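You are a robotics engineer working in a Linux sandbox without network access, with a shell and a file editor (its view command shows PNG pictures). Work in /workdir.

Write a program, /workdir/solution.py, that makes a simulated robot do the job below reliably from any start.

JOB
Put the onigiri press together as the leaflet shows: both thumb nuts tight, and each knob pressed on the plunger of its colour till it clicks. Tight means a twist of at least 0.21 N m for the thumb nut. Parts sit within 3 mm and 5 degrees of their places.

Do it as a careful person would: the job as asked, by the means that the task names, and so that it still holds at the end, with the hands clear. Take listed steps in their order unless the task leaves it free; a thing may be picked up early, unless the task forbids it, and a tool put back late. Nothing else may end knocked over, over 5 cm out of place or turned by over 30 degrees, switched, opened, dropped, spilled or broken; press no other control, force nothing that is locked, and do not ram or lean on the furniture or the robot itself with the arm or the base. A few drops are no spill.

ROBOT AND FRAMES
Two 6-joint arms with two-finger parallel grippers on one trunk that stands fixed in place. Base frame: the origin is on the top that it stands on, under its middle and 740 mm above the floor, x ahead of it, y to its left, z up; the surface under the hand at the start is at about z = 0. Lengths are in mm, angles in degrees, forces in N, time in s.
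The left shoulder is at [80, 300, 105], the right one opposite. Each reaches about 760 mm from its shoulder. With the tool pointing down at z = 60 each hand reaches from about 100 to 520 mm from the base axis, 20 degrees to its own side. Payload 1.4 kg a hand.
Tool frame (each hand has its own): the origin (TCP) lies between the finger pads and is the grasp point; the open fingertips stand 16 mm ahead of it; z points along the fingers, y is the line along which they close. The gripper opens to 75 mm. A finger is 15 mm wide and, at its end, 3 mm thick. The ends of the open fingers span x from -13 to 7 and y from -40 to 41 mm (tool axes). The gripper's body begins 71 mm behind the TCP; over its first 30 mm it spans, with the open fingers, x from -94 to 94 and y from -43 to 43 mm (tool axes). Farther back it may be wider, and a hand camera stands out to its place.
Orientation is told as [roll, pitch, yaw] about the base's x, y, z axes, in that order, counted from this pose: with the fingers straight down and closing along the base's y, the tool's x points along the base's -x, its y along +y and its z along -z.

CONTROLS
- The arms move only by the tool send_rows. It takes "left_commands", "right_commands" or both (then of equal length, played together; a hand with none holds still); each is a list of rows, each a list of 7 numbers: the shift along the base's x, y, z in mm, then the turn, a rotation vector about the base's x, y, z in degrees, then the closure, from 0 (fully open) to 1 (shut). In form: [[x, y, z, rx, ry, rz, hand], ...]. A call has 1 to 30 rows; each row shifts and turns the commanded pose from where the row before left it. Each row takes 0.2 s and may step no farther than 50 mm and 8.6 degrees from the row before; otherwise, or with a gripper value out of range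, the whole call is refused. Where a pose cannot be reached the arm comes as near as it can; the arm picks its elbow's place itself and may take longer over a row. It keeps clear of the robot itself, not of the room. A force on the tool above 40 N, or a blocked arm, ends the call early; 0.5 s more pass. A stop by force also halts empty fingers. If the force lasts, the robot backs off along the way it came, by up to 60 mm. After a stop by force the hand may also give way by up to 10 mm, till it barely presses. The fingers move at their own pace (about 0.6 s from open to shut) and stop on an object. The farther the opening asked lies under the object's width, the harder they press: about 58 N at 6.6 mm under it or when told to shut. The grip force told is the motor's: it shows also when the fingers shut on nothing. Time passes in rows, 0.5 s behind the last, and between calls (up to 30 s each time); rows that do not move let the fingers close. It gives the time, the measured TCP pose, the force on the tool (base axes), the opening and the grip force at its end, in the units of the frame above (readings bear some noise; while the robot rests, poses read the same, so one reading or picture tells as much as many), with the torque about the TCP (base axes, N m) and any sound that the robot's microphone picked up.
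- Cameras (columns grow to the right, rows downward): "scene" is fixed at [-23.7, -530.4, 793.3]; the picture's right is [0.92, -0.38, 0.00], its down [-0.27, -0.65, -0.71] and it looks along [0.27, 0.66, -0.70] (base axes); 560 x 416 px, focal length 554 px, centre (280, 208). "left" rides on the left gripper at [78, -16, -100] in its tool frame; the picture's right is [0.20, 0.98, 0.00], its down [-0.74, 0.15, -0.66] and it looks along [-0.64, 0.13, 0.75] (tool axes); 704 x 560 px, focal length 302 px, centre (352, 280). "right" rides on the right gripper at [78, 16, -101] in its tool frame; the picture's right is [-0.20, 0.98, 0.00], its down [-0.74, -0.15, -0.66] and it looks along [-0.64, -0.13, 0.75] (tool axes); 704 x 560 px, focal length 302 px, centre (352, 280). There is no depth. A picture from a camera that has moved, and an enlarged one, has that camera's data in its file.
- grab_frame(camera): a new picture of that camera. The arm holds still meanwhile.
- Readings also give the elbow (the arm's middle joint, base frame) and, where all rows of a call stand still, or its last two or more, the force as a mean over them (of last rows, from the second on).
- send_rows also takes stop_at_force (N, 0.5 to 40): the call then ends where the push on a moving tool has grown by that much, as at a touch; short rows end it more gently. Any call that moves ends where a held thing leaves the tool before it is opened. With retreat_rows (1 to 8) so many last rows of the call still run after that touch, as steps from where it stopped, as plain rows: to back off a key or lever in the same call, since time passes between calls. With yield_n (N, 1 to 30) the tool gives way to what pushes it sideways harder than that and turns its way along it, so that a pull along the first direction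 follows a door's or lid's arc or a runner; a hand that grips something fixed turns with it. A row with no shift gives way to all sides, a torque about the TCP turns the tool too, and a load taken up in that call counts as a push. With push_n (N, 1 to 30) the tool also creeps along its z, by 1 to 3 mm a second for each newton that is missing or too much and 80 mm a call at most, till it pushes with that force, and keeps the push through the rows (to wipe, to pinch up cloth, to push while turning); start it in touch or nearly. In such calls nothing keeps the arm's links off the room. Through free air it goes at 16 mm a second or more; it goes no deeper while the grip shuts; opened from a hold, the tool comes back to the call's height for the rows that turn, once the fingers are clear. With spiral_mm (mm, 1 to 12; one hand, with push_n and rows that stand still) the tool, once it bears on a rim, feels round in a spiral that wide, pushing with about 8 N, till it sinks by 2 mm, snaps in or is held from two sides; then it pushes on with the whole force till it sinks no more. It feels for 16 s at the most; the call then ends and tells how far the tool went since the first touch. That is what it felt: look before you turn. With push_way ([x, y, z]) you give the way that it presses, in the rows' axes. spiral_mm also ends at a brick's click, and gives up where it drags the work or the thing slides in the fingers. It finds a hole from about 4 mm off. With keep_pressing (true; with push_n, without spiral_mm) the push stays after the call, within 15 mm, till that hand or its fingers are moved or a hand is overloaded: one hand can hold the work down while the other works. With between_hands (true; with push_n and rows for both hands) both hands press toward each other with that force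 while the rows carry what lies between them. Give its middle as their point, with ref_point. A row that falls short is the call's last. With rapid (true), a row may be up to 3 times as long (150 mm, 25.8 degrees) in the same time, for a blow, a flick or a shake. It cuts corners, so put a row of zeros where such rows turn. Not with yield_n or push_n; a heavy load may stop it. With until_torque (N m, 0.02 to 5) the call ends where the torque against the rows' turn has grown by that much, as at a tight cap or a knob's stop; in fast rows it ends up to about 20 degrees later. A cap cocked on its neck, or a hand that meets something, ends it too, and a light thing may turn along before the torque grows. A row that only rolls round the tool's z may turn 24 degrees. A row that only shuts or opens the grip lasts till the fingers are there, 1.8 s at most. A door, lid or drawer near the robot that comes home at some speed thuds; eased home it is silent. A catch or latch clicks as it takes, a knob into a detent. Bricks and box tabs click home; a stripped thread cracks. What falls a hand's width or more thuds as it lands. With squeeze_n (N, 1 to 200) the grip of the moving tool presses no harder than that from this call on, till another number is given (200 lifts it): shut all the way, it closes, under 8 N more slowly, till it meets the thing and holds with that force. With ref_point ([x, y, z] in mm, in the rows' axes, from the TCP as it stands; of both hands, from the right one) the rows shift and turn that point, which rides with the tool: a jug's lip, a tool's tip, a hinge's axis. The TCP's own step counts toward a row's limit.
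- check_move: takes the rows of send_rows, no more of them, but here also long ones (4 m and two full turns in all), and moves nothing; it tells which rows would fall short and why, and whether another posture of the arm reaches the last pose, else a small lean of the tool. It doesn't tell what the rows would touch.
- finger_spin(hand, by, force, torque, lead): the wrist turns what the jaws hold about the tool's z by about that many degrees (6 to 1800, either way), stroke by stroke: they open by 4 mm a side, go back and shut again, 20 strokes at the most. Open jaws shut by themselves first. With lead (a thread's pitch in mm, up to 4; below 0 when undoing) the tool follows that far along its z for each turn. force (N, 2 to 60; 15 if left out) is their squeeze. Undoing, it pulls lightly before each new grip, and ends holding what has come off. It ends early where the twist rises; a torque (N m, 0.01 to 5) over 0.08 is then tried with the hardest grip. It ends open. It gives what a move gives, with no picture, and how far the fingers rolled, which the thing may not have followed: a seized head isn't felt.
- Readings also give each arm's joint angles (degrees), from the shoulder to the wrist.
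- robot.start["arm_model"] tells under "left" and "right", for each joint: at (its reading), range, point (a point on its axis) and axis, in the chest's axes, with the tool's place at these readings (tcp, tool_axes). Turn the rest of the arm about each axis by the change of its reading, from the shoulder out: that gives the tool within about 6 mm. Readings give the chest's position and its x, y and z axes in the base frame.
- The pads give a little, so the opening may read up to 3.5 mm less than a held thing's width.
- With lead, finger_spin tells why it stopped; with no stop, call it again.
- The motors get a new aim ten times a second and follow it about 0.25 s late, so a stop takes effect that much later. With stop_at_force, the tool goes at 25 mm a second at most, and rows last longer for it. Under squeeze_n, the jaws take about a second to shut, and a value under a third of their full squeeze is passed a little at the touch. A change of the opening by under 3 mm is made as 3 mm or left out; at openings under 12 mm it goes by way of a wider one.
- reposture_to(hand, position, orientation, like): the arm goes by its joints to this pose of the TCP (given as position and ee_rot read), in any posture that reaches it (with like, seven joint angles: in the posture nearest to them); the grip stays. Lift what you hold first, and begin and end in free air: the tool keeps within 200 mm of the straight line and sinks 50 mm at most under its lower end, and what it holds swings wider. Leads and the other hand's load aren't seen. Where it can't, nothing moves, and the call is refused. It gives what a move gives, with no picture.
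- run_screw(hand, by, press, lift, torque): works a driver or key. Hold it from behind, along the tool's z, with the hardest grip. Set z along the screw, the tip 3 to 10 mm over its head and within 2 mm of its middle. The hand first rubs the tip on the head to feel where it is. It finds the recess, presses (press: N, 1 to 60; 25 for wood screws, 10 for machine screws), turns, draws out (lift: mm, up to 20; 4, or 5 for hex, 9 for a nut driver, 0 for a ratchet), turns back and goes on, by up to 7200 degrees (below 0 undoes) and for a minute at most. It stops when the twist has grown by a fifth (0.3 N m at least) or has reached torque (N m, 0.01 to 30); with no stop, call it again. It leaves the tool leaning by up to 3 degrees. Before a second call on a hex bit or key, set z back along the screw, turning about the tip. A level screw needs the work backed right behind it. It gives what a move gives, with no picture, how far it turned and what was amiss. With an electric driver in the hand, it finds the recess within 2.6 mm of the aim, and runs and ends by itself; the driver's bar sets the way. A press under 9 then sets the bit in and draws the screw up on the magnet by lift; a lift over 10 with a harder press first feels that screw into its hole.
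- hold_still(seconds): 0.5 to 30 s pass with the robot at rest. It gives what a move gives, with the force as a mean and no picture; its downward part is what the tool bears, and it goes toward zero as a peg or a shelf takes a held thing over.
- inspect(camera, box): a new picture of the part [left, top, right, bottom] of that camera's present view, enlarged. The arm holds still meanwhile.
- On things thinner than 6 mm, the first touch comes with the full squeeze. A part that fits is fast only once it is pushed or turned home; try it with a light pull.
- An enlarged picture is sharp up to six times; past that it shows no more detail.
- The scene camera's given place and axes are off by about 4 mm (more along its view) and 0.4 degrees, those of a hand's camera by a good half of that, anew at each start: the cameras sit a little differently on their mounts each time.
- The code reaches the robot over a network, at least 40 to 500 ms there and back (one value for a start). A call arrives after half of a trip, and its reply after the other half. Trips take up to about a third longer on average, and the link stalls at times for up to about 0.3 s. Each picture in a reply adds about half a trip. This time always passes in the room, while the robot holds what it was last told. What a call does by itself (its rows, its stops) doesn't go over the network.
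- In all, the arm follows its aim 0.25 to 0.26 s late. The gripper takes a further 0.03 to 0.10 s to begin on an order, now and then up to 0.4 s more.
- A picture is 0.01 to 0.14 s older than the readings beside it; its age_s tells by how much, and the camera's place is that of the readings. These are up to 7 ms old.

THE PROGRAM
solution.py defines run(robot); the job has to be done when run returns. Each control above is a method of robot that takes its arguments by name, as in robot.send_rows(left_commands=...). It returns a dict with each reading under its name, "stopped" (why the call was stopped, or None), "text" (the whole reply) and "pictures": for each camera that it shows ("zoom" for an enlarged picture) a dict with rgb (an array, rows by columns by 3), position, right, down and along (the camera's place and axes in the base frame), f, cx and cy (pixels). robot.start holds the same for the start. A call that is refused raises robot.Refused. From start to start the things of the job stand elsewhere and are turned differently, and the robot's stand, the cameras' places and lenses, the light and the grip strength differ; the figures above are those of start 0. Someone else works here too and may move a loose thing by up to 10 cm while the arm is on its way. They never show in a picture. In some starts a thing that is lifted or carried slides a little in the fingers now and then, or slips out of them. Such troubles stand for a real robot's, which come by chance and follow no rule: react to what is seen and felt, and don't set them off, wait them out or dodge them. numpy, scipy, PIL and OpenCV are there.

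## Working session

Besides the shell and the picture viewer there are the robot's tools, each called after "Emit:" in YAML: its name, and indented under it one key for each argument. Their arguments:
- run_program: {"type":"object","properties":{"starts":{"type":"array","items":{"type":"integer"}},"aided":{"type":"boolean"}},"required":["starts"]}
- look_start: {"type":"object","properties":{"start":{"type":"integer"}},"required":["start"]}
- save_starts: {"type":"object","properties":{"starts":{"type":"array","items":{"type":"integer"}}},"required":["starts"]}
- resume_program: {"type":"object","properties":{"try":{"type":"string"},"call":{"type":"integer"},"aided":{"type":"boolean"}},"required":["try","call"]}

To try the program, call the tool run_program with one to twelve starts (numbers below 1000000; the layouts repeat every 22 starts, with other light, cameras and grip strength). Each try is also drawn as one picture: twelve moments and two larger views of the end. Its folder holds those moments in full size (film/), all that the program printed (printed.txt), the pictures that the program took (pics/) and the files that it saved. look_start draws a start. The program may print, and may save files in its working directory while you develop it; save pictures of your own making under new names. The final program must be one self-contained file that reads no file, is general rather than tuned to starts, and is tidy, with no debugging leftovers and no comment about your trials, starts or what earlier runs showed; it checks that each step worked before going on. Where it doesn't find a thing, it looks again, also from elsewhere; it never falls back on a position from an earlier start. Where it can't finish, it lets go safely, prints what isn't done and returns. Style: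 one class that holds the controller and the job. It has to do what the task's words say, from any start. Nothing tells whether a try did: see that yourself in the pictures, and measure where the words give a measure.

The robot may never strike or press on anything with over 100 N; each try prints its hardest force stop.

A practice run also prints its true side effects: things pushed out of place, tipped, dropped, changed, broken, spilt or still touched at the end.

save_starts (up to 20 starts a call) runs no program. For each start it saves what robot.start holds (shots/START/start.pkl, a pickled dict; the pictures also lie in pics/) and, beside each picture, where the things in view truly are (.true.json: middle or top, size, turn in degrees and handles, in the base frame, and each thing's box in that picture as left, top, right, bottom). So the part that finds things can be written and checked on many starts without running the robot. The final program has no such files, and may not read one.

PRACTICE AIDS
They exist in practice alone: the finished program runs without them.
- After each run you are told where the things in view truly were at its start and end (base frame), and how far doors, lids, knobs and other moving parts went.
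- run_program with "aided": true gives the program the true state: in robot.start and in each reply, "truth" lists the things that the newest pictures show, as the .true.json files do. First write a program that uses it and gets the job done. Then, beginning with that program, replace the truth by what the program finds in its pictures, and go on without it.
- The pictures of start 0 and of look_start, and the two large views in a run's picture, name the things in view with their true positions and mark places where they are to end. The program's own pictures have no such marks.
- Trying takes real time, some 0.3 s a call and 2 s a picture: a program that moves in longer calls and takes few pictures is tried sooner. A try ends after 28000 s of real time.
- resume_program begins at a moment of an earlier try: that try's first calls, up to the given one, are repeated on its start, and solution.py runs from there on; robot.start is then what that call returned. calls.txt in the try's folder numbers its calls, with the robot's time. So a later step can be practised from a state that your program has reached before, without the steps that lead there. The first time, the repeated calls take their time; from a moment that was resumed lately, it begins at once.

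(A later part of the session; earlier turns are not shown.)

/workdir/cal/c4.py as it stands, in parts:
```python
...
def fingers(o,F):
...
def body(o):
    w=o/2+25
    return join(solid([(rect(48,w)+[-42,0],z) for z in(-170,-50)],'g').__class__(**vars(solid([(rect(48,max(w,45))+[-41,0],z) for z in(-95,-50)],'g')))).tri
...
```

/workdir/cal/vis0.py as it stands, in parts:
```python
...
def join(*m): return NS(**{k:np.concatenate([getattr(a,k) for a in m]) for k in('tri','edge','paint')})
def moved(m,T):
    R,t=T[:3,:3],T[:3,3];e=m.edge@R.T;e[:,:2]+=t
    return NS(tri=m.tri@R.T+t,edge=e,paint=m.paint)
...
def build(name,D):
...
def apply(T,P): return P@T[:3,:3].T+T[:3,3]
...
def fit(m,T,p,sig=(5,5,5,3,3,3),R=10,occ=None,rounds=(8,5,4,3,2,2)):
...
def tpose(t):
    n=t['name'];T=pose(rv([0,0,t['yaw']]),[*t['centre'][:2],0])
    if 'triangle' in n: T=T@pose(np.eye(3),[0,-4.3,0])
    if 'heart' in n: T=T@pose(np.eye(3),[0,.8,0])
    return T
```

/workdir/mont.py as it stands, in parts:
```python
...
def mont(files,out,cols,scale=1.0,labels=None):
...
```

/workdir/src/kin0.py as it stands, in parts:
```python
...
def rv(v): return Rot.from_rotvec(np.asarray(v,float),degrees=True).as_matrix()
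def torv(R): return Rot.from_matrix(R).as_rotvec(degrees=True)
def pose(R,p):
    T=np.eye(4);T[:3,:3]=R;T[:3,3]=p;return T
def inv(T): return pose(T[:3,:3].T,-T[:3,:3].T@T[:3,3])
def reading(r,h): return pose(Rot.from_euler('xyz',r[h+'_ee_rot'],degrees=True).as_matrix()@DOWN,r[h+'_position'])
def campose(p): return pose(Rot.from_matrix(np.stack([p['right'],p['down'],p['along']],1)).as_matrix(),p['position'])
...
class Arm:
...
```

View /workdir/start0/pics/000_scene.png

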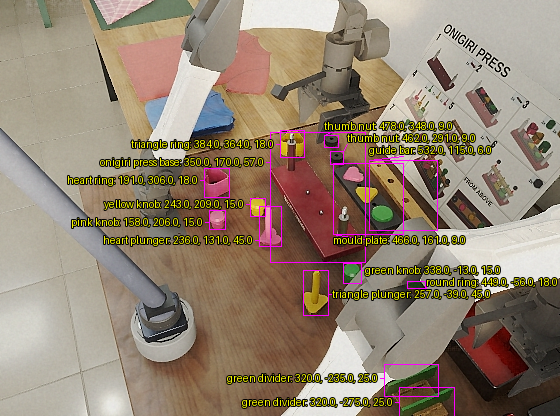

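```bash
cd /workdir; cat tab.py; python3 tab.py | head -80; cat mont.py; cat cal/c2.py; cat cal/c4.py
```

```text
import json,pickle,numpy as np,collections
D=collections.defaultdict(list)
for s in range(24):
    T={}
    for c in ['scene','left','right']:
        th=json.load(open(f'shots/{s}/pics/000_{c}.true.json'))['things']
    for t in th:
        D[t['name']].append((s,t['centre'],t['yaw'],t['size']))
for n,v in D.items():
    print(n,v[0][3],' '.join(f"{s}:({c[0]:.0f},{c[1]:.0f},{y:.0f})" for s,c,y,_ in v))
for s in range(24):
    d=pickle.load(open(f'shots/{s}/start.pkl','rb'))
    print(s,d['left_position'],d['left_ee_rot'],d['right_position'],d['chest position'],d['pictures']['scene']['position'],d['pictures']['scene']['f'],d['pictures']['left']['f'],d['pictures']['left']['position'],d['pictures']['left']['along'],d['pictures']['left']['rgb'].shape)
onigiri press base [268.0, 86.0, 114.0] 0:(350,170,-90) 1:(256,129,-94) 2:(283,172,-90) 3:(326,270,-91) 4:(349,174,-87) 5:(364,183,-90) 6:(357,344,-97) 7:(367,207,-91) 8:(357,134,-91) 9:(350,170,-90) 10:(350,170,-90) 11:(360,513,-89) 12:(356,397,85) 13:(358,347,-87) 14:(336,186,-85) 15:(338,345,-88) 16:(350,170,-90) 17:(356,252,-92) 18:(317,346,-86) 19:(360,195,-87) 20:(345,168,-93) 21:(367,483,-91) 22:(350,170,-90) 23:(256,129,-94)
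mould plate [196.0, 56.0, 17.0] 0:(466,161,-90) 1:(404,135,-88) 2:(395,146,-84) 3:(420,260,-89) 4:(453,175,-91) 5:(465,170,-88) 6:(469,393,-93) 7:(467,215,-87) 8:(457,142,-89) 9:(474,230,90) 10:(472,182,-87) 11:(467,475,-88) 12:(468,338,-88) 13:(468,369,-85) 14:(450,195,92) 15:(460,371,-98) 16:(473,30,88) 17:(475,213,-92) 18:(457,300,92) 19:(467,95,-89) 20:(461,152,-82) 21:(467,501,-92) 22:(466,161,-90) 23:(404,135,-88)
heart ring [53.0, 49.0, 36.0] 0:(191,306,64) 1:(110,169,117) 2:(94,-11,75) 3:(345,483,91) 4:(324,363,136) 5:(187,376,123) 6:(150,489,-68) 7:(247,211,-47) 8:(251,294,-176) 9:(232,127,-118) 10:(117,97,-21) 11:(233,554,-172) 12:(241,511,-64) 13:(158,155,66) 14:(230,202,-55) 15:(224,569,-33) 16:(353,-65,103) 17:(229,188,175) 18:(169,326,-129) 19:(115,70,164) 20:(168,334,-120) 21:(243,537,-7) 22:(191,306,64) 23:(110,169,117)
heart plunger [44.0, 40.0, 90.0] 0:(236,131,-85) 1:(163,-55,8) 2:(323,-74,-158) 3:(185,194,-44) 4:(307,-76,130) 5:(105,135,74) 6:(298,132,-120) 7:(325,-35,144) 8:(446,-40,6) 9:(255,-14,172) 10:(305,-56,21) 11:(280,212,-177) 12:(359,140,-152) 13:(482,170,-121) 14:(261,-68,14) 15:(102,150,8) 16:(225,259,-34) 17:(323,43,148) 18:(124,121,-87) 19:(217,62,156) 20:(223,214,128) 21:(261,635,150) 22:(236,131,-85) 23:(163,-55,8)
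triangle ring [53.0, 49.0, 36.0] 0:(384,364,90) 1:(93,37,11) 2:(152,191,71) 3:(232,308,-101) 4:(238,109,103) 5:(101,58,153) 6:(216,292,-127) 7:(243,314,28) 8:(160,286,168) 9:(370,-75,-19) 10:(201,65,-121) 11:(158,382,-144) 12:(191,369,-107) 13:(249,419,-123) 14:(200,300,-2) 15:(225,331,-99) 16:(171,172,160) 17:(151,-31,62) 18:(316,556,56) 19:(135,214,-161) 20:(222,18,137) 21:(210,329,101) 22:(384,364,90) 23:(93,37,11)
triangle plunger [45.0, 41.0, 90.0] 0:(257,-39,-96) 1:(296,-105,114) 2:(169,66,-72) 3:(246,1,-25) 4:(477,-70,78) 5:(253,5,-172) 6:(499,134,-119) 7:(113,41,-55) 8:(280,-75,101) 9:(194,50,98) 10:(140,232,-89) 11:(197,291,-38) 12:(160,92,-121) 13:(153,343,114) 14:(104,95,-60) 15:(509,187,177) 16:(191,-160,-149) 17:(234,291,-167) 18:(217,218,-105) 19:(380,-15,-137) 20:(522,-37,-89) 21:(416,265,108) 22:(257,-39,-96) 23:(296,-105,114)
round ring [50.0, 50.0, 36.0] 0:(449,-56,137) 1:(429,-131,81) 2:(223,-79,-136) 3:(151,97,-132) 4:(123,103,-118) 5:(212,185,-95) 6:(148,140,-59) 7:(232,43,-149) 8:(159,-95,-132) 9:(182,249,-72) 10:(495,-57,-170) 11:(372,227,-85) 12:(108,181,23) 13:(118,428,26) 14:(214,69,46) 15:(372,129,-56) 16:(179,-43,35) 17:(209,103,155) 18:(275,119,-81) 19:(190,-70,151) 20:(169,-99,126) 21:(327,237,83) 22:(449,-56,137) 23:(429,-131,81)
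round plunger [42.0, 42.0, 90.0] 0:(353,-85,124) 1:(398,-35,71) 2:(373,-2,-19) 3:(455,94,-86) 4:(376,-38,-1) 5:(186,-77,-74) 6:(240,410,170) 7:(416,-22,173) 8:(130,89,-65) 9:(454,-69,-78) 10:(180,-124,-56) 11:(449,293,-163) 12:(205,257,-118) 13:(267,293,-167) 14:(327,-91,92) 15:(181,220,118) 16:(222,69,-122) 17:(489,9,3) 18:(418,146,142) 19:(298,-81,80) 20:(392,-82,-90) 21:(127,367,99) 22:(353,-85,124) 23:(398,-35,71)
guide bar [264.0, 32.0, 11.0] 0:(532,115,-92) 1:(489,144,91) 2:(473,80,-91) 3:(527,230,-95) 4:(520,177,-88) 5:(534,145,-89) 6:(540,370,-91) 7:(534,220,-89) 8:(527,91,-87) 9:(540,170,-91) 10:(540,170,-91) 11:(540,470,-91) 12:(539,381,-91) 13:(540,370,-91) 14:(527,54,-87) 15:(540,370,-91) 16:(540,170,-91) 17:(540,220,-91) 18:(540,370,-91) 19:(535,188,-91) 20:(541,192,-91) 21:(540,470,-91) 22:(532,115,-92) 23:(489,144,91)
pink knob [31.0, 31.0, 30.0] 0:(158,206,-42) 1:(282,338,60) 2:(378,398,65) 3:(212,381,165) 4:(223,302,-164) 5:(266,109,69) 6:(69,564,20) 7:(289,389,-176) 8:(229,97,28) 9:(401,346,42) 10:(320,394,74) 11:(198,637,158) 12:(107,528,-21) 13:(153,244,-94) 14:(245,398,-24) 15:(136,482,4) 16:(456,319,78) 17:(260,372,-93) 18:(460,499,90) 19:(201,385,-27) 20:(237,377,-72) 21:(112,525,33) 22:(158,206,-42) 23:(282,338,60)
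yellow knob [31.0, 31.0, 30.0] 0:(243,209,163) 1:(160,252,-112) 2:(227,375,119) 3:(420,447,8) 4:(225,378,53) 5:(375,359,-156) 6:(244,568,-159) 7:(76,111,20) 8:(250,21,-48) 9:(190,352,-21) 10:(271,149,-168) 11:(248,446,-29) 12:(301,588,-136) 13:(216,522,95) 14:(117,223,12) 15:(470,507,94) 16:(325,366,55) 17:(167,306,55) 18:(171,456,29) 19:(506,373,-125) 20:(514,365,-102) 21:(493,670,62) 22:(243,209,163) 23:(160,252,-112)
green knob [31.0, 31.0, 30.0] 0:(338,-13,94) 1:(170,311,162) 2:(194,280,102) 3:(145,297,121) 4:(143,314,90) 5:(229,274,94) 6:(179,410,-150) 8:(391,360,-5) 9:(341,384,-35) 10:(463,328,-14) 11:(505,641,178) 12:(443,586,-123) 13:(325,574,155) 14:(354,404,-78) 15:(317,519,8) 16:(252,337,-51) 17:(536,443,172) 18:(245,598,167) 19:(199,318,-169) 20:(246,295,-98) 21:(414,670,-129) 22:(338,-13,94) 23:(170,311,162)
thumb nut [31.0, 31.0, 18.0] 0:(462,291,-92) 0:(478,348,67) 1:(351,325,0) 1:(454,333,32) 2:(474,397,18) 2:(413,333,-44) 3:(470,396,-95) 4:(460,386,-101) 4:(439,321,119) 5:(509,396,-7) 5:(519,315,105) 6:(425,611,-179) 6:(320,563,-126) 7:(387,407,-104) 7:(165,279,60) 8:(112,192,39) 8:(337,324,133) 9:(263,244,-122) 9:(526,392,99) 10:(241,224,-148) 10:(236,345,118) 11:(60,514,-156) 11:(361,696,90) 12:(534,579,3) 12:(472,480,86) 13:(150,580,-143) 13:(452,575,44) 14:(525,341,-110) 14:(461,400,-83) 15:(163,423,-162) 15:(466,567,-28) 16:(273,130,-93) 16:(140,291,-178) 17:(461,367,-148) 17:(274,454,17) 18:(201,531,-135) 18:(438,584,-136) 19:(394,389,132) 19:(465,312,-144) 20:(435,320,83) 21:(258,420,-171) 21:(91,660,164) 22:(462,291,-92) 22:(478,348,67) 23:(351,325,0) 23:(454,333,32)
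green divider [4.0, 87.0, 33.0] 0:(320,-275,-90) 0:(320,-235,-90) 1:(270,-285,-90) 2:(270,-275,-90) 4:(320,-275,-90) 4:(320,-235,-90) 5:(320,-275,-90) 5:(320,-235,-90) 7:(320,-225,-90) 7:(320,-185,-90) 8:(320,-285,-90) 9:(320,-275,-90) 9:(320,-235,-90) 10:(320,-275,-90) 10:(320,-235,-90) 14:(320,-275,-90) 14:(320,-235,-90) 16:(320,-275,-90) 16:(320,-235,-90) 17:(320,-225,-90) 19:(320,-275,-90) 19:(320,-235,-90) 20:(320,-275,-90) 20:(320,-235,-90) 22:(320,-275,-90) 22:(320,-235,-90) 23:(270,-285,-90)
upper bento tier [174.0, 96.0, 51.0] 1:(405,-265,-87) 2:(405,-215,-87) 8:(455,-265,-87) 20:(455,-215,-87) 23:(405,-265,-87)
folded blue t-shirt [180.0, 199.0, 20.0] 3:(205,659,-89) 3:(211,665,-91) 6:(205,759,-89) 13:(205,759,-89) 15:(205,759,-89)
bento box [174.0, 108.0, 45.0] 3:(370,-325,-90) 6:(370,-225,-90) 7:(370,-375,-90) 11:(370,-125,-90) 12:(370,-225,-90) 13:(370,-225,-90) 15:(370,-225,-90) 17:(370,-375,-90) 18:(370,-225,-90) 21:(370,-125,-90)
bento lid [174.0, 96.0, 39.0] 11:(500,-125,-92) 12:(500,-225,-92) 18:(500,-225,-92) 21:(500,-125,-92)
0 [397.7, 296.4, 110.3] [-0.3, 1.3, -0.1] [397.5, -297.2, 118.6] [0.1, 0.0, 105.1] [ -23.7 -530.4  793.3] 554.0 301.7 [321.8 280.7 212.1] [ 0.6267  0.1285 -0.7686] (560, 704, 3)
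1 [397.1, 296.5, 118.0] [-0.3, 1.5, -0.1] [394.0, -297.0, 126.1] [-0.1, 0.2, 105.0] [-101.3 -357.5  896.4] 571.5 301.7 [321.4 280.6 220.1] [ 0.6232  0.1306 -0.771 ] (560, 704, 3)
2 [397.4, 296.7, 125.2] [-0.2, 1.3, 0.1] [397.4, -296.4, 125.3] [0.0, -0.1, 105.0] [-261.6 -488.   672.5] 571.5 301.7 [321.6 281.  227.3] [ 0.626   0.13   -0.7689] (560, 704, 3)
3 [188.5, 629.4, 110.1] [1.1, -0.1, 0.2] [397.3, -297.0, 119.1] [-0.1, -0.0, 105.1] [-242.2 -563.4 1140.3] 571.5 301.7 [110.1 611.1 210.1] [ 0.6448  0.1494 -0.7495] (560, 704, 3)
4 [397.8, 296.3, 101.8] [-0.3, 1.2, 0.0] [396.6, -296.7, 118.6] [-0.1, -0.0, 105.1] [-216.4 -404.4  836.6] 571.5 301.7 [321.6 280.7 203.8] [ 0.6257  0.1299 -0.7692] (560, 704, 3)
5 [397.4, 296.4, 109.7] [-0.2, 1.2, 0.0] [397.4, -296.6, 117.7] [-0.0, -0.1, 105.0] [-348.1 -521.7  651.7] 514.4 301.7 [321.5 280.6 211.6] [ 0.627   0.1279 -0.7684] (560, 704, 3)
6 [188.9, 626.2, 108.5] [0.3, -0.1, 0.2] [397.7, -296.1, 118.1] [0.1, 0.1, 105.0] [-111.8 -444.7  915.8] 571.5 301.7 [110.2 609.3 208.5] [ 0.6442  0.1392 -0.7521] (560, 704, 3)
7 [396.9, 296.4, 106.2] [-0.2, 1.4, 0.0] [398.9, -296.5, 116.8] [0.1, 0.0, 105.0] [-224.7  868.6 1529.8] 571.5 301.7 [321.4 280.6 208.4] [ 0.6235  0.1301 -0.771 ] (560, 704, 3)
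8 [398.9, 296.4, 107.2] [-0.2, 0.9, 0.0] [398.0, -296.7, 119.9] [0.1, -0.1, 105.0] [-212.  -608.3 1120.7] 571.5 301.7 [322.2 280.7 208.8] [ 0.6315  0.1306 -0.7643] (560, 704, 3)
9 [397.0, 296.7, 109.4] [-0.2, 1.5, 0.0] [397.8, -296.2, 117.4] [0.0, 0.1, 105.1] [-309.7 -564.7 1136. ] 571.5 301.7 [321.  280.7 211.6] [ 0.6235  0.1311 -0.7707] (560, 704, 3)
10 [396.8, 296.5, 114.0] [-0.2, 1.6, 0.0] [395.4, -297.2, 122.4] [-0.1, -0.0, 105.1] [ -16.4 -363.9  867.9] 566.0 301.7 [320.8 280.5 215.8] [ 0.6232  0.1312 -0.771 ] (560, 704, 3)
11 [188.8, 627.7, 108.6] [0.6, -0.2, 0.3] [398.2, -296.7, 118.3] [-0.1, 0.0, 105.0] [-134.3 -432.2  825.9] 571.5 301.7 [110.2 610.3 208.3] [ 0.6462  0.1445 -0.7495] (560, 704, 3)
12 [397.0, 296.9, 127.1] [-0.2, 1.6, 0.0] [394.4, -296.5, 120.6] [-0.1, -0.0, 104.8] [ 143.5 1022.5  698.2] 433.1 301.7 [321.2 281.1 229.5] [ 0.6224  0.129  -0.7721] (560, 704, 3)
13 [188.1, 627.8, 107.8] [1.1, -0.5, 0.4] [398.2, -296.8, 117.0] [-0.1, 0.1, 104.9] [ -70.1 -313.9  969. ] 571.5 301.7 [109.3 608.9 207.2] [ 0.6483  0.1529 -0.7459] (560, 704, 3)
14 [398.8, 296.5, 118.4] [-0.3, 1.1, 0.0] [397.5, -296.3, 104.4] [-0.0, 0.2, 104.9] [-223.9 -537.6  611.6] 571.5 301.7 [322.2 280.8 220. ] [ 0.6281  0.1285 -0.7675] (560, 704, 3)
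15 [188.5, 627.2, 111.8] [0.6, -0.3, 0.2] [395.1, -297.2, 120.6] [0.1, -0.0, 105.0] [   5.  -533.   832.5] 486.6 301.7 [109.9 609.6 211.3] [ 0.646   0.1444 -0.7496] (560, 704, 3)
16 [397.4, 296.2, 110.0] [-0.3, 1.3, 0.0] [396.8, -296.9, 118.4] [0.2, -0.1, 105.1] [-159.5 -406.3  838.1] 571.5 301.7 [321.2 280.2 211.6] [ 0.6244  0.1287 -0.7704] (560, 704, 3)
17 [397.5, 296.5, 109.5] [-0.2, 1.3, 0.0] [397.3, -296.8, 118.4] [0.1, -0.2, 105.1] [-511.1 -691.4  832.7] 571.5 301.7 [321.7 280.7 212. ] [ 0.6261  0.1298 -0.7689] (560, 704, 3)
18 [397.1, 296.5, 110.0] [-0.3, 1.3, 0.0] [397.2, -296.3, 118.2] [0.1, 0.0, 105.1] [-11.2 874.2 793.9] 457.1 301.7 [321.4 280.6 211.7] [ 0.6245  0.1303 -0.77  ] (560, 704, 3)
19 [393.7, 297.0, 127.1] [-0.2, 2.4, 0.0] [397.4, -296.4, 125.6] [-0.1, -0.0, 104.9] [-164.6 -560.   687.5] 514.1 301.7 [319.6 280.8 230.8] [ 0.6111  0.1307 -0.7807] (560, 704, 3)
20 [396.0, 296.6, 106.0] [-0.3, 1.6, 0.0] [398.2, -296.5, 116.2] [0.0, 0.0, 105.0] [-249.3 -480.4  767.6] 571.5 301.7 [320.6 280.6 208.5] [ 0.6209  0.1323 -0.7726] (560, 704, 3)
21 [84.9, 642.2, 127.2] [0.4, 0.3, 0.3] [399.1, -296.9, 126.0] [0.2, 0.1, 105.0] [-173.8 1712.2 1027.2] 571.5 301.7 [  7.4 624.9 227.6] [ 0.637   0.1434 -0.7574] (560, 704, 3)
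22 [397.4, 296.2, 109.9] [-0.3, 1.3, -0.1] [396.9, -296.9, 118.3] [-0.1, 0.0, 105.1] [-100.9 -417.7  844.3] 571.5 301.7 [321.7 280.9 212.1] [ 0.6266  0.1274 -0.7689] (560, 704, 3)
23 [396.9, 296.5, 118.0] [-0.3, 1.5, -0.1] [394.2, -296.8, 126.1] [0.1, -0.0, 105.0] [-181.9 -439.5  799.4] 571.5 301.7 [321.8 281.1 220.2] [ 0.624   0.1287 -0.7708] (560, 704, 3)
import sys,cv2,numpy as np
def mont(files,out,cols,scale=1.0,labels=None):
    ims=[cv2.imread(f) if isinstance(f,str) else f for f in files]
    ims=[cv2.resize(i,None,fx=scale,fy=scale,interpolation=cv2.INTER_AREA if scale<1 else cv2.INTER_CUBIC) for i in ims]
    h=max(i.shape[0] for i in ims);w=max(i.shape[1] for i in ims)
    rows=(len(ims)+cols-1)//cols
    M=np.zeros((rows*h,cols*w,3),np.uint8)
    for k,i in enumerate(ims):
        if labels: cv2.putText(i,str(labels[k]),(4,16),0,0.55,(0,0,0),3);cv2.putText(i,str(labels[k]),(4,16),0,0.55,(255,255,255),1)
        M[k//cols*h:k//cols*h+i.shape[0],k%cols*w:k%cols*w+i.shape[1]]=i
    cv2.imwrite(out,M)
if __name__=='__main__':
    mont(sys.argv[4:],sys.argv[1],int(sys.argv[2]),float(sys.argv[3]),[f.split('/')[-1][:-4] for f in sys.argv[4:]])
from c1 import *
out={}
for run in['008_start22','008_start44']:
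    L=pickle.load(open(f'runs/{run}/log.pkl','rb'));th=L['start']['truth'];arm=Arm(L['start'],'left')
    W=join(*[moved(build(u['name'],D),pose(np.eye(3),[-350,-170,0])@tpose(u)) for u in th if 'divider' not in u['name']]);O=pose(np.eye(3),[350,170,0])
    ims=[];rows=[]
    for e in L['log']:
        if e['tag']!='full':continue
        p=e['pic'];C=campose(p);best=None
        for dz in(-4,-2,0,2,4):
          for dd in(-8,0,8):
            f=fit(W,inv(C@pose(rv([0,0,dz]),[0,0,dd]))@O,p,(20,20,20,5,5,5),40,None,(10,8,6,4,3,2,2))
            if best is None or f.q>best.q:best=f
        f=best;Ct=O@inv(f.T);M=reading(e['read'],'left');Mt=Ct@inv(C)@M
        q=np.array(e['read']['left_joint angles'])[J];qt=arm.ik(Mt,q)
        print(np.round(M[:3,3]),f'{f.q:.2f}','dp',np.round(Mt[:3,3]-M[:3,3],1),'dr',np.round(torv(Mt[:3,:3]@M[:3,:3].T),1),'dq',np.round(qt-q,1) if qt is not None else None,np.round(q).astype(int))
        ims.append(draw(p,[f]));rows.append((q,M,Mt,f.q))
    out[run]=rows
    mont(ims[:6],'v/a.png',3,.9)
pickle.dump(out,open('cal/kin.pkl','wb'))
import c1
from c1 import *
XC=pose(Rot.from_matrix(np.array([[.2038,-.7383,-.643],[.979,.1542,.1333],[.0007,-.6567,.7542]])).as_matrix(),[78,-15.9,-100.2])
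F0={}
for s in 'AB':
    for z,(xf,xb,yi,yo) in zip('012',[(6,-6,0,3),(6,-19,0,5.5),(6,-55,0,23)]): F0.update({s+'xf'+z:xf,s+'xb'+z:xb,s+'yi'+z:yi,s+'yo'+z:yo})
    F0.update({s+'z0':16,s+'z1':0,s+'z2':-50})
def fingers(o,F):
    m=[]
    for s,g in(('A',-1),('B',1)):
        sec=[]
        for z in '210':
            y=sorted(g*(float(o)/2+F[s+k+z]) for k in('yi','yo'));xf,xb=F[s+'xf'+z],F[s+'xb'+z]
            sec.append((np.array([[xf,y[0]],[xf,y[1]],[xb,y[1]],[xb,y[0]]]),F[s+'z'+z]))
        a=solid(sec,'grey');k=(a.edge[:,:2,2].max(1)>-40);a.edge=a.edge[k];a.paint=a.paint[k];m.append(a)
    return join(*m)
def body(o):
    w=o/2+25
    return join(solid([(rect(48,w)+[-42,0],z) for z in(-170,-50)],'g').__class__(**vars(solid([(rect(48,max(w,45))+[-41,0],z) for z in(-95,-50)],'g')))).tri
if __name__=='__main__':
  Xs=[];obs=[]
  for s in range(24):
    d=pickle.load(open(f'shots/{s}/start.pkl','rb'));p=d['pictures']['left'];Xs.append(inv(reading(d,'left'))@campose(p));obs.append((75,p))
  print(np.round(np.mean(Xs,0),4),np.std(Xs,0)[:3,3])
  L=pickle.load(open('runs/010_start8/log.pkl','rb'))['log']
  obs+=[(75,L[2]['pic']),(38,L[3]['pic']),(38,L[5]['pic']),(0,L[6]['pic']),(0,L[8]['pic'])]
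  obs=[NS(name=o,p=p,T0=inv(XC),sig=(1.5,1.5,1.5,.15,.15,.15),build=fingers,soft=1,f=None) for o,p in obs]
  F=dict(F0);keys=list(F)
  import vis0
  s0=vis0.samples;vis0.samples=lambda m,T,p,occ=None:s0(m,T,p,occ,3,179)
  for it in range(6):
    for o in obs: o.f=fit(fingers(o.name,F),o.T0,o.p,o.sig,6,apply(o.T0,body(o.name)),(8,5,4,3) if it<3 else (5,3,2))
    sd=step(obs,F,keys,3);print(np.mean([o.f.q for o in obs]))
  print(' '.join(f'{k}={F[k]:.2f}' for k in keys));json.dump(F,open('cal/F.json','w'))
  E=np.array([inv(o.f.T)[:3,3]-XC[:3,3] for o in obs]);print(E.mean(0),E.std(0));print(np.round(E[[8,24,25,26,27,28]],2),np.sqrt(np.diag(obs[0].f.cov))[:3])
  mont([draw(o.p,[o.f],2)[380:880,200:1200] for o in (obs[3],obs[25])],'v/a.png',2,.9)
```

```bash
cd /workdir; python3 -c "
import pickle,cv2
from mont import mont
L=pickle.load(open('runs/011_start5/log.pkl','rb'))['log']
ims=[l['pic']['rgb'][...,::-1].copy() for l in L if l['tag']=='full']
mont(ims,'v/a.png',4,.6)
print(L[0]['truth'][:3])
s=pickle.load(open('runs/011_start5/log.pkl','rb'))['start']
print(s['arm_model']['left'])
"
```

```text
[{'name': 'onigiri press base', 'centre': [364.0, 183.0, 57.0], 'size': [268.0, 86.0, 114.0], 'yaw': -90.0, 'tilt': 0, 'foot_top_z': [0.0, 114.0]}, {'name': 'mould plate', 'centre': [465.0, 170.0, 9.0], 'size': [196.0, 56.0, 17.0], 'yaw': -88.0, 'tilt': 0, 'foot_top_z': [0.0, 17.0]}, {'name': 'heart ring', 'centre': [187.0, 376.0, 18.0], 'size': [53.0, 49.0, 36.0], 'yaw': 123.0, 'tilt': 0, 'foot_top_z': [0.0, 36.0]}]
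{'at': [0.41, 25.69, 0.0, 76.71, 78.83, 89.74, 0.38], 'range': [[-148.0, 173.0], [-88.0, 118.0], [0.0, 0.0], [2.0, 175.0], [-88.0, 88.0], [2.0, 178.0], [-118.0, 118.0]], 'point': [[60.0, 300.0, -40.9], [80.0, 299.8, 0.0], [80.0, 299.8, 0.0], [194.4, 299.0, 237.9], [446.6, 297.2, 243.9], [484.5, 297.0, 169.1], [444.3, 297.1, 134.7]], 'axis': [[0.0, 0.0, -1.0], [0.0071, 1.0, 0.0], [0.0, 0.0, 0.0], [0.0071, 1.0, 0.0], [0.0071, 1.0, 0.0], [0.9997, -0.0071, -0.0214], [0.0215, 0.0043, 0.9998]], 'slides': [False, False, False, False, False, False, False], 'tcp': [397.5, 296.6, 4.6], 'tool_axes': [[-0.9998, 0.0005, 0.0215], [0.0004, 1.0, -0.0043], [-0.0215, -0.0043, -0.9998]]}
```

View /workdir/v/a.png

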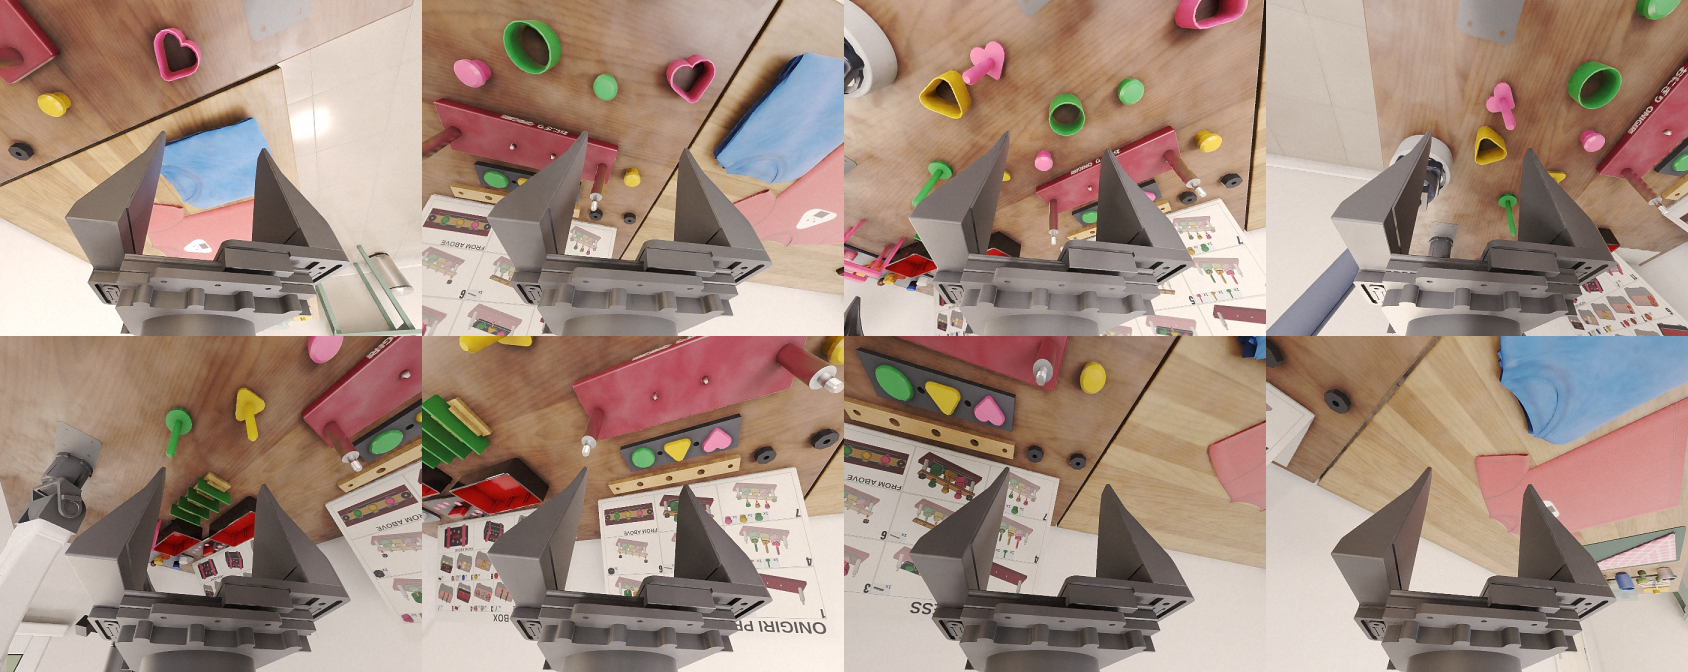

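```bash
cd /workdir; cat cal/c1.py; cat > cal/c5.py <<'E'
from c4 import *
import glob,sys
F=json.load(open('cal/F.json'))
NAMES=['base','plate','ring','plunger','guide bar','knob','thumb nut']
def things(L):
    th={}
    for src in [L['start'].get('truth') or []]+[e['truth'] or [] for e in L['log']]:
        for t in src:
            if any(n in t['name'] for n in NAMES) and 'bento' not in t['name']:
                th[(t['name'],round(t['centre'][0]/8) if 'nut' in t['name'] else 0,round(t['centre'][1]/8) if 'nut' in t['name'] else 0)]=t
    return list(th.values())
GR=np.concatenate([fingers(75,F).tri,body(75)])
if __name__=='__main__':
  out={}
  for run in sorted(glob.glob('runs/011_*')):
    L=pickle.load(open(run+'/log.pkl','rb'));th=things(L);arm=Arm(L['start'],'left')
    print(run,len(th))
    rows=[]
    for k,e in enumerate(L['log']):
        if e['tag']!='full':continue
        p=e['pic'];C=campose(p);M=reading(e['read'],'left');occ=apply(inv(C)@M,GR)
        vis=[u for u in th if (lambda P:P[2]>30 and abs(P[0]/P[2])<1.3 and abs(P[1]/P[2])<1.1)(apply(inv(C),np.array(u['centre'])))]
        if not vis: continue
        c=C[:3,3]
        W=join(*[moved(build(u['name'],D),inv(C)@tpose(u)) for u in vis]);best=None
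        for dz in(-3,0,3):
          for dd in(-6,6):
            f=fit(W,pose(rv([0,0,dz]),[0,0,dd]),p,(20,20,20,5,5,5),40,occ,(10,8,6,4,3,2,2))
            if f is not None and (best is None or f.q>best.q):best=f
        if best is None: continue
        f=best;Ct=C@inv(f.T);Mt=Ct@inv(C)@M
        q=np.array(e['read']['left_joint angles'])[J]
        print(k,np.round(M[:3,3]),f'{f.q:.2f}',len(f.w),'dp',np.round(Mt[:3,3]-M[:3,3],1),'dr',np.round(torv(Mt[:3,:3]@M[:3,:3].T),1),'sd',np.round(np.sqrt(np.diag(f.cov))[:3].max(),1),flush=True)
        rows.append(dict(k=k,q=q,M=M,C=C,Ct=Ct,fq=f.q,n=len(f.w),cov=f.cov))
        p.pop('g',None)
    out[run]=rows
  pickle.dump(out,open('cal/kin5.pkl','wb'))
E
time python3 cal/c5.py
```

```text
from vis0 import *
import json,os
sys.path.insert(0,'/workdir');from mont import mont
D=dict(D0)
if os.path.exists('cal/D.json'): D.update(json.load(open('cal/D.json')))
FIX={'bL','bW','pL','pW','gL','gW','ringh','top','kH','nH','bev','kz','rr','pinh'}
def step(obs,D,keys,damp=1):
    A=np.eye(len(keys))*damp;B=np.zeros(len(keys));cache={}
    for o in obs:
        f=o.f;p=o.p
        if f is None or f.q<.2: continue
        if o.name not in cache:
            e0=o.build(o.name,D).edge;cache[o.name]=[(o.build(o.name,{**D,k:D[k]+.01}).edge-e0)/.01 for k in keys]
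        S=f.S;T=f.T;P=apply(T,S.P);e=((f.goal-pix(p,P))*S.n).sum(1)
        g=p['f']/P[:,2:]*np.c_[S.n,-(S.n*P[:,:2]).sum(1)/P[:,2]]@T[:3,:3];Jm=np.c_[g,np.cross(S.P,g)]
        JD=np.stack([((d[S.i,0]*(1-S.t[:,None])+d[S.i,1]*S.t[:,None])*g).sum(1) for d in cache[o.name]],1)
        W=f.w/(1+(e/o.soft)**2)/4;info=np.diag(1/np.r_[o.sig[:3],np.radians(o.sig[3:])]**2)
        X=inv(o.T0)@T;x=np.r_[X[:3,3],np.radians(torv(X[:3,:3]))]
        Hi=np.linalg.inv(Jm.T@(Jm*W[:,None])+info);Cx=JD.T@(Jm*W[:,None])
        A+=JD.T@(JD*W[:,None])-Cx@Hi@Cx.T;B+=JD.T@(W*e)-Cx@Hi@(Jm.T@(W*e)-info@x)
    dx=np.linalg.solve(A,B)
    for k,v in zip(keys,dx): D[k]=round(float(D[k]+v),3)
    return np.sqrt(np.diag(np.linalg.inv(A)))
def sceneobs():
  obs=[]
  for run in['009_start14','009_start10']:
    L=pickle.load(open(f'runs/{run}/log.pkl','rb'));th=L['start']['truth']
    for e in L['log']:
        p=e['pic'];C=inv(campose(p))
        t=min((t for t in th if t['name']==e['tag']),key=lambda t:np.linalg.norm(proj(p,t['centre'])-[280,208]))
        occ=np.concatenate([moved(build(u['name'],D),C@tpose(u)).tri for u in th if u is not t and 'divider' not in u['name']])
        T0=C@tpose(t)
        if 'nut' in t['name']: T0=T0@pose(rv([0,0,NUTYAW]),[0,0,0])
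        obs.append(NS(name=t['name'],p=p,T0=T0,occ=occ,sig=(6,6,4,.3,.3,1.5 if 'nut' not in t['name'] else 8),build=build,soft=2,f=None))
  return obs
NUTYAW=0
if __name__=='__main__':
  obs=sceneobs();keys=[k for k in D if k not in FIX]
  for it in range(5):
    for o in obs: o.f=fit(build(o.name,D),o.T0,o.p,o.sig,40,o.occ,(10,8,6,5,5) if it<3 else (8,5,3,3))
    sd=step(obs,D,keys);print(np.mean([o.f.q for o in obs]))
  print(' '.join(f'{k}={D[k]:.2f}({s:.2f})' for k,s in zip(keys,sd)))
  json.dump(D,open('cal/D.json','w'))
  sel=[obs[i] for i in(0,2,4,5,6,7,8,9,10,13,14,15)]
  mont([draw(o.p,[o.f]) for o in sel],'v/a.png',4,.85,[f'{o.name} {o.f.q:.2f}' for o in sel])
runs/011_start1 14
0 [155. 437. 165.] 0.64 163 dp [-0.3  1.1 -1.9] dr [ 0.6 -1.6  1.5] sd 4.6
1 [223. 313. 167.] 0.67 1053 dp [-3.1 -2.2 -1. ] dr [-0.3 -2.2  1.5] sd 0.7
2 [175. 185. 168.] 0.64 1242 dp [-6.9 -3.1 -1.5] dr [-1.2 -1.3  1.6] sd 0.5
3 [ 59. 137. 168.] 0.66 914 dp [-11.1  -2.3  -5. ] dr [-1.2 -0.5  1.8] sd 0.7
5 [204.  -4. 199.] 0.74 646 dp [-9.9 -2.9 -3. ] dr [-1.  -0.5  1.2] sd 1.2
6 [354. 132. 199.] 0.79 836 dp [-6.  -3.6 -0.4] dr [-1.  -1.2  1.3] sd 0.9
7 [399. 330. 202.] 0.77 441 dp [-4.1 -2.3  0.1] dr [-0.7 -2.   1.3] sd 1.9
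runs/011_start11 14
0 [155. 436. 168.] 0.74 878 dp [-8.7  4.7 -4.4] dr [ 1.1 -1.1 -4.8] sd 0.8
1 [223. 314. 168.] 0.77 1011 dp [-1.9  2.1 -2.4] dr [ 0.5 -1.9 -4.9] sd 0.6
2 [176. 185. 168.] 0.77 397 dp [-0.3 -5.7 -3.6] dr [-0.2 -2.3 -4.7] sd 1.1
3 [ 59. 137. 167.] 0.85 76 dp [ -2.5 -10.   -1.6] dr [-1.2 -1.  -4.8] sd 9.5
6 [356. 129. 199.] 0.75 214 dp [ 4.1 -1.9  2.9] dr [ 0.4 -1.3 -4.2] sd 2.2
7 [400. 331. 200.] 0.74 936 dp [-2.5  1.6 -0.7] dr [ 1.7 -1.8 -4.7] sd 0.6
8 [322. 516. 199.] 0.78 1238 dp [-6.2  3.4 -2. ] dr [ 1.8 -0.6 -4.6] sd 0.5
runs/011_start13 14
0 [153. 439. 170.] 0.67 1192 dp [-4.6  0.8  1.5] dr [-0.1 -1.4  0. ] sd 0.6
1 [225. 315. 168.] 0.73 1028 dp [-3.9  0.   3.5] dr [-0.2 -1.1  0. ] sd 0.6
2 [178. 184. 169.] 0.75 997 dp [-4.7 -0.2  2.8] dr [-0.2 -1.   0. ] sd 0.6
3 [ 61. 134. 170.] 0.67 178 dp [-7.8  3.1 -0.5] dr [-0.9 -1.9 -0.6] sd 4.2
6 [358. 132. 199.] 0.78 479 dp [-4.2  1.   3.3] dr [-0.  -0.6  0. ] sd 2.6
7 [397. 332. 199.] 0.75 1016 dp [-4.8 -0.7  3.3] dr [ 0.  -0.7  0.1] sd 0.6
8 [318. 520. 198.] 0.75 616 dp [-5.9  0.4  2.2] dr [-0.4 -1.1 -0.1] sd 1.1
runs/011_start16 14
0 [157. 435. 170.] 0.69 156 dp [0.2 1.1 2.8] dr [-0.3 -0.3 -0.7] sd 4.9
1 [224. 315. 169.] 0.69 1024 dp [0.5 4.1 1.8] dr [-0.4 -0.  -0.2] sd 0.7
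2 [177. 184. 166.] 0.73 1025 dp [3.  3.5 1.3] dr [ 0.3  0.  -0.1] sd 0.6
3 [ 60. 135. 167.] 0.76 888 dp [ 4.4  2.1 -1.3] dr [ 0.4 -0.5 -0.5] sd 0.8
5 [204.  -6. 200.] 0.78 604 dp [ 2.5  3.6 -0.1] dr [ 0.7 -0.2 -0.5] sd 1.0
6 [354. 130. 198.] 0.79 1035 dp [1.1 4.2 2.8] dr [ 0.3  0.3 -0.4] sd 0.7
7 [399. 331. 199.] 0.81 467 dp [-1.3  2.8  3.3] dr [-0.1  0.4 -0.3] sd 1.6
runs/011_start18 14
0 [156. 436. 166.] 0.71 803 dp [ 1.9  1.4 -4. ] dr [-1.6 -0.3 -0.2] sd 0.9
1 [224. 314. 166.] 0.76 1210 dp [ 3.1  2.5 -2. ] dr [-0.1  0.6 -0.1] sd 0.5
2 [178. 184. 167.] 0.77 1096 dp [ 4.2  3.4 -4.1] dr [ 1.3 -0.2 -0.1] sd 0.6
3 [ 62. 135. 168.] 0.82 288 dp [ 5.   2.5 -7.5] dr [ 1.9 -1.7  0.1] sd 1.5
5 [201.  -6. 200.] 0.70 137 dp [ 4.   5.2 -2.8] dr [ 1.6  0.3 -0.8] sd 3.9
6 [355. 131. 198.] 0.80 619 dp [ 2.7  1.6 -2.7] dr [1.2 0.5 0.1] sd 1.8
7 [399. 329. 201.] 0.80 989 dp [ 2.5  2.  -1.7] dr [-0.2  0.9 -0.2] sd 0.8
8 [320. 518. 200.] 0.76 504 dp [ 2.7  1.3 -2.9] dr [-1.6  0.6 -0.2] sd 1.3
runs/011_start19 14
0 [156. 436. 168.] 0.73 148 dp [-7.7  8.8  0.1] dr [ 1.9 -2.2 -1. ] sd 5.7
1 [225. 316. 168.] 0.78 836 dp [-2.1  3.2 -0.4] dr [ 0.1 -3.4 -1.1] sd 0.8
2 [175. 186. 168.] 0.74 1098 dp [-2.2 -6.8  0.7] dr [-1.7 -2.  -1. ] sd 0.5
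3 [ 60. 137. 167.] 0.77 470 dp [-10.4 -12.5   0.1] dr [-1.5 -0.4 -0.8] sd 1.2
5 [199.  -4. 200.] 0.76 510 dp [ -6.3 -11.2   0.4] dr [-1.3 -1.7 -0.9] sd 1.1
6 [354. 130. 200.] 0.78 1104 dp [-2.8 -5.3  1.6] dr [-0.6 -3.  -0.9] sd 0.6
7 [399. 329. 200.] 0.86 652 dp [-2.3  3.4  2.8] dr [ 0.3 -2.9 -1. ] sd 1.3
8 [321. 519. 202.] 0.86 76 dp [-8.3  5.   6.7] dr [ 1.3 -1.5  0.2] sd 11.7
runs/011_start21 14
0 [155. 436. 169.] 0.75 950 dp [-0.3  2.7 -2. ] dr [-0.1 -1.8 -1.5] sd 0.6
1 [225. 315. 167.] 0.74 954 dp [ 1.4 -0.6 -1.5] dr [-0.9 -1.2 -1.5] sd 0.6
2 [177. 185. 168.] 0.78 428 dp [-1.  -3.  -1.4] dr [-0.9 -0.3 -1.6] sd 1.2
6 [355. 129. 199.] 0.73 135 dp [ 1.1 -0.8  1. ] dr [-0.9  0.1 -1.6] sd 2.6
7 [399. 331. 200.] 0.81 1005 dp [-0.2  0.3 -0.6] dr [-0.3 -1.  -1.7] sd 0.7
8 [320. 520. 200.] 0.76 1211 dp [-1.4  2.8 -1.5] dr [-0.3 -1.2 -1.8] sd 0.7
runs/011_start24 14
0 [154. 437. 168.] 0.64 226 dp [-3.1 -1.9  1.7] dr [-0.9 -1.5 -3.4] sd 2.8
1 [226. 314. 169.] 0.69 1060 dp [-3.2  1.3  3. ] dr [-1.1 -0.6 -3.2] sd 0.8
2 [177. 183. 168.] 0.67 1310 dp [0.1 2.1 2.4] dr [-0.3  0.2 -3.2] sd 0.5
3 [ 60. 135. 167.] 0.69 1021 dp [ 1.5  0.5 -1.5] dr [ 0.6 -0.2 -3.1] sd 0.8
5 [203.  -8. 200.] 0.76 750 dp [ 0.5  2.  -0.1] dr [ 0.8 -0.5 -3.4] sd 1.0
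6 [356. 127. 198.] 0.77 838 dp [-0.5  1.7  1.8] dr [ 0.6  0.2 -3.4] sd 0.8
7 [397. 331. 201.] 0.73 566 dp [-2.6  1.9  2.8] dr [-0.2  0.4 -3.3] sd 1.6
8 [320. 518. 199.] 0.63 91 dp [-7.5 -3.5  4. ] dr [-0.  -0.5 -3. ] sd 9.6
runs/011_start3 14
0 [158. 438. 167.] 0.69 348 dp [ 3.8 -4.7 -1.8] dr [-2.2 -1.8  0.7] sd 1.3
1 [225. 314. 167.] 0.74 1173 dp [-1.8 -3.6 -1.2] dr [-2.   0.5  0.8] sd 0.5
2 [177. 184. 168.] 0.72 1189 dp [-5.2  2.2 -1.8] dr [-0.3  1.7  0.6] sd 0.5
3 [ 59. 136. 170.] 0.85 236 dp [-2.6  7.6 -3.1] dr [1.6 1.5 0.7] sd 1.3
5 [202.  -6. 197.] 0.85 160 dp [-4.4  4.6 -5.6] dr [ 1.1  2.1 -0.1] sd 2.5
6 [355. 132. 200.] 0.79 979 dp [-5.   1.  -3.8] dr [-0.8  1.7 -0. ] sd 0.5
7 [400. 327. 201.] 0.79 967 dp [-2.9 -5.2 -1.6] dr [-1.7  0.8  0.2] sd 0.8
8 [322. 516. 201.] 0.70 266 dp [-2.4 -8.4 -1.7] dr [-1.7 -1.5  0.1] sd 3.1
runs/011_start5 14
0 [156. 435. 168.] 0.73 277 dp [ 5.3 -5.8  2.1] dr [-1.8  0.3  1.1] sd 1.8
1 [224. 314. 168.] 0.71 1041 dp [-0.9 -2.6  2.5] dr [-0.3  1.1  1.3] sd 0.6
2 [177. 183. 167.] 0.76 1095 dp [-1.3  3.9  1.6] dr [1.3 0.9 1.3] sd 0.5
3 [ 60. 134. 168.] 0.79 468 dp [2.1 8.  0.3] dr [ 2.1 -0.5  1.3] sd 1.1
5 [203.  -6. 200.] 0.74 354 dp [-1.6  7.9 -0.6] dr [2.  0.8 0.9] sd 1.3
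6 [355. 131. 200.] 0.74 1126 dp [-3.8  2.8  0.8] dr [0.8 1.5 1. ] sd 0.6
7 [400. 330. 200.] 0.78 757 dp [-2.6 -2.4  1.3] dr [-0.6  1.4  1. ] sd 1.3
8 [322. 518. 199.] 0.59 81 dp [-0.4 -4.9 -0.3] dr [-1.9  0.3  0.7] sd 11.3
runs/011_start6 14
0 [155. 435. 166.] 0.80 1134 dp [-3.3 -0.5 -0.9] dr [ 0.2  0.  -1.1] sd 0.6
1 [225. 314. 166.] 0.75 1073 dp [-2.   2.  -0.3] dr [ 0.8 -0.6 -1.3] sd 0.5
2 [177. 185. 167.] 0.74 1091 dp [-0.4  2.5 -0.8] dr [ 0.7 -1.4 -1. ] sd 0.6
3 [ 61. 135. 169.] 0.83 207 dp [ 3.4  1.2 -1.5] dr [ 0.3 -1.5 -1.2] sd 2.3
5 [202.  -6. 199.] 0.89 80 dp [ 0.7  0.8 -0.8] dr [ 0.8 -1.1 -0.9] sd 1.8
6 [354. 127. 200.] 0.85 463 dp [-1.   0.6 -0.2] dr [ 1.4 -0.7 -1. ] sd 1.5
7 [399. 329. 199.] 0.83 980 dp [-1.8 -1.1 -0.2] dr [ 1.2  0.1 -0.9] sd 0.7
8 [322. 518. 201.] 0.81 717 dp [-2.3 -1.5 -0.3] dr [ 0.3  0.6 -0.9] sd 1.2
runs/011_start7 14
0 [157. 436. 168.] 0.64 227 dp [-0.1 -1.3 -2.2] dr [-0.8 -1.9 -3.2] sd 2.3
1 [224. 315. 168.] 0.67 931 dp [ 1.  -0.9 -2.7] dr [-1.6 -0.8 -2.9] sd 0.9
2 [176. 185. 169.] 0.67 1280 dp [ 0.3 -3.2 -3.8] dr [-0.9  0.6 -2.8] sd 0.5
3 [ 60. 137. 169.] 0.72 574 dp [-0.7 -4.1 -4.9] dr [ 0.5  1.3 -2.9] sd 0.9
5 [203.  -7. 198.] 0.62 276 dp [-0.3 -4.7 -3.2] dr [ 0.6  0.6 -3.5] sd 2.5
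6 [354. 130. 196.] 0.71 1097 dp [ 0.8 -1.7 -2. ] dr [-0.4  0.2 -3.6] sd 0.8
7 [401. 331. 201.] 0.74 862 dp [ 0.6  0.3 -0.3] dr [-0.7 -0.3 -3.4] sd 0.8
8 [322. 519. 200.] 0.67 37 dp [-4.2 -3.2  2.7] dr [-0.1 -0.1 -0.8] sd 13.6
real	0m59.905s
user	1m52.968s
sys	0m2.934s
```

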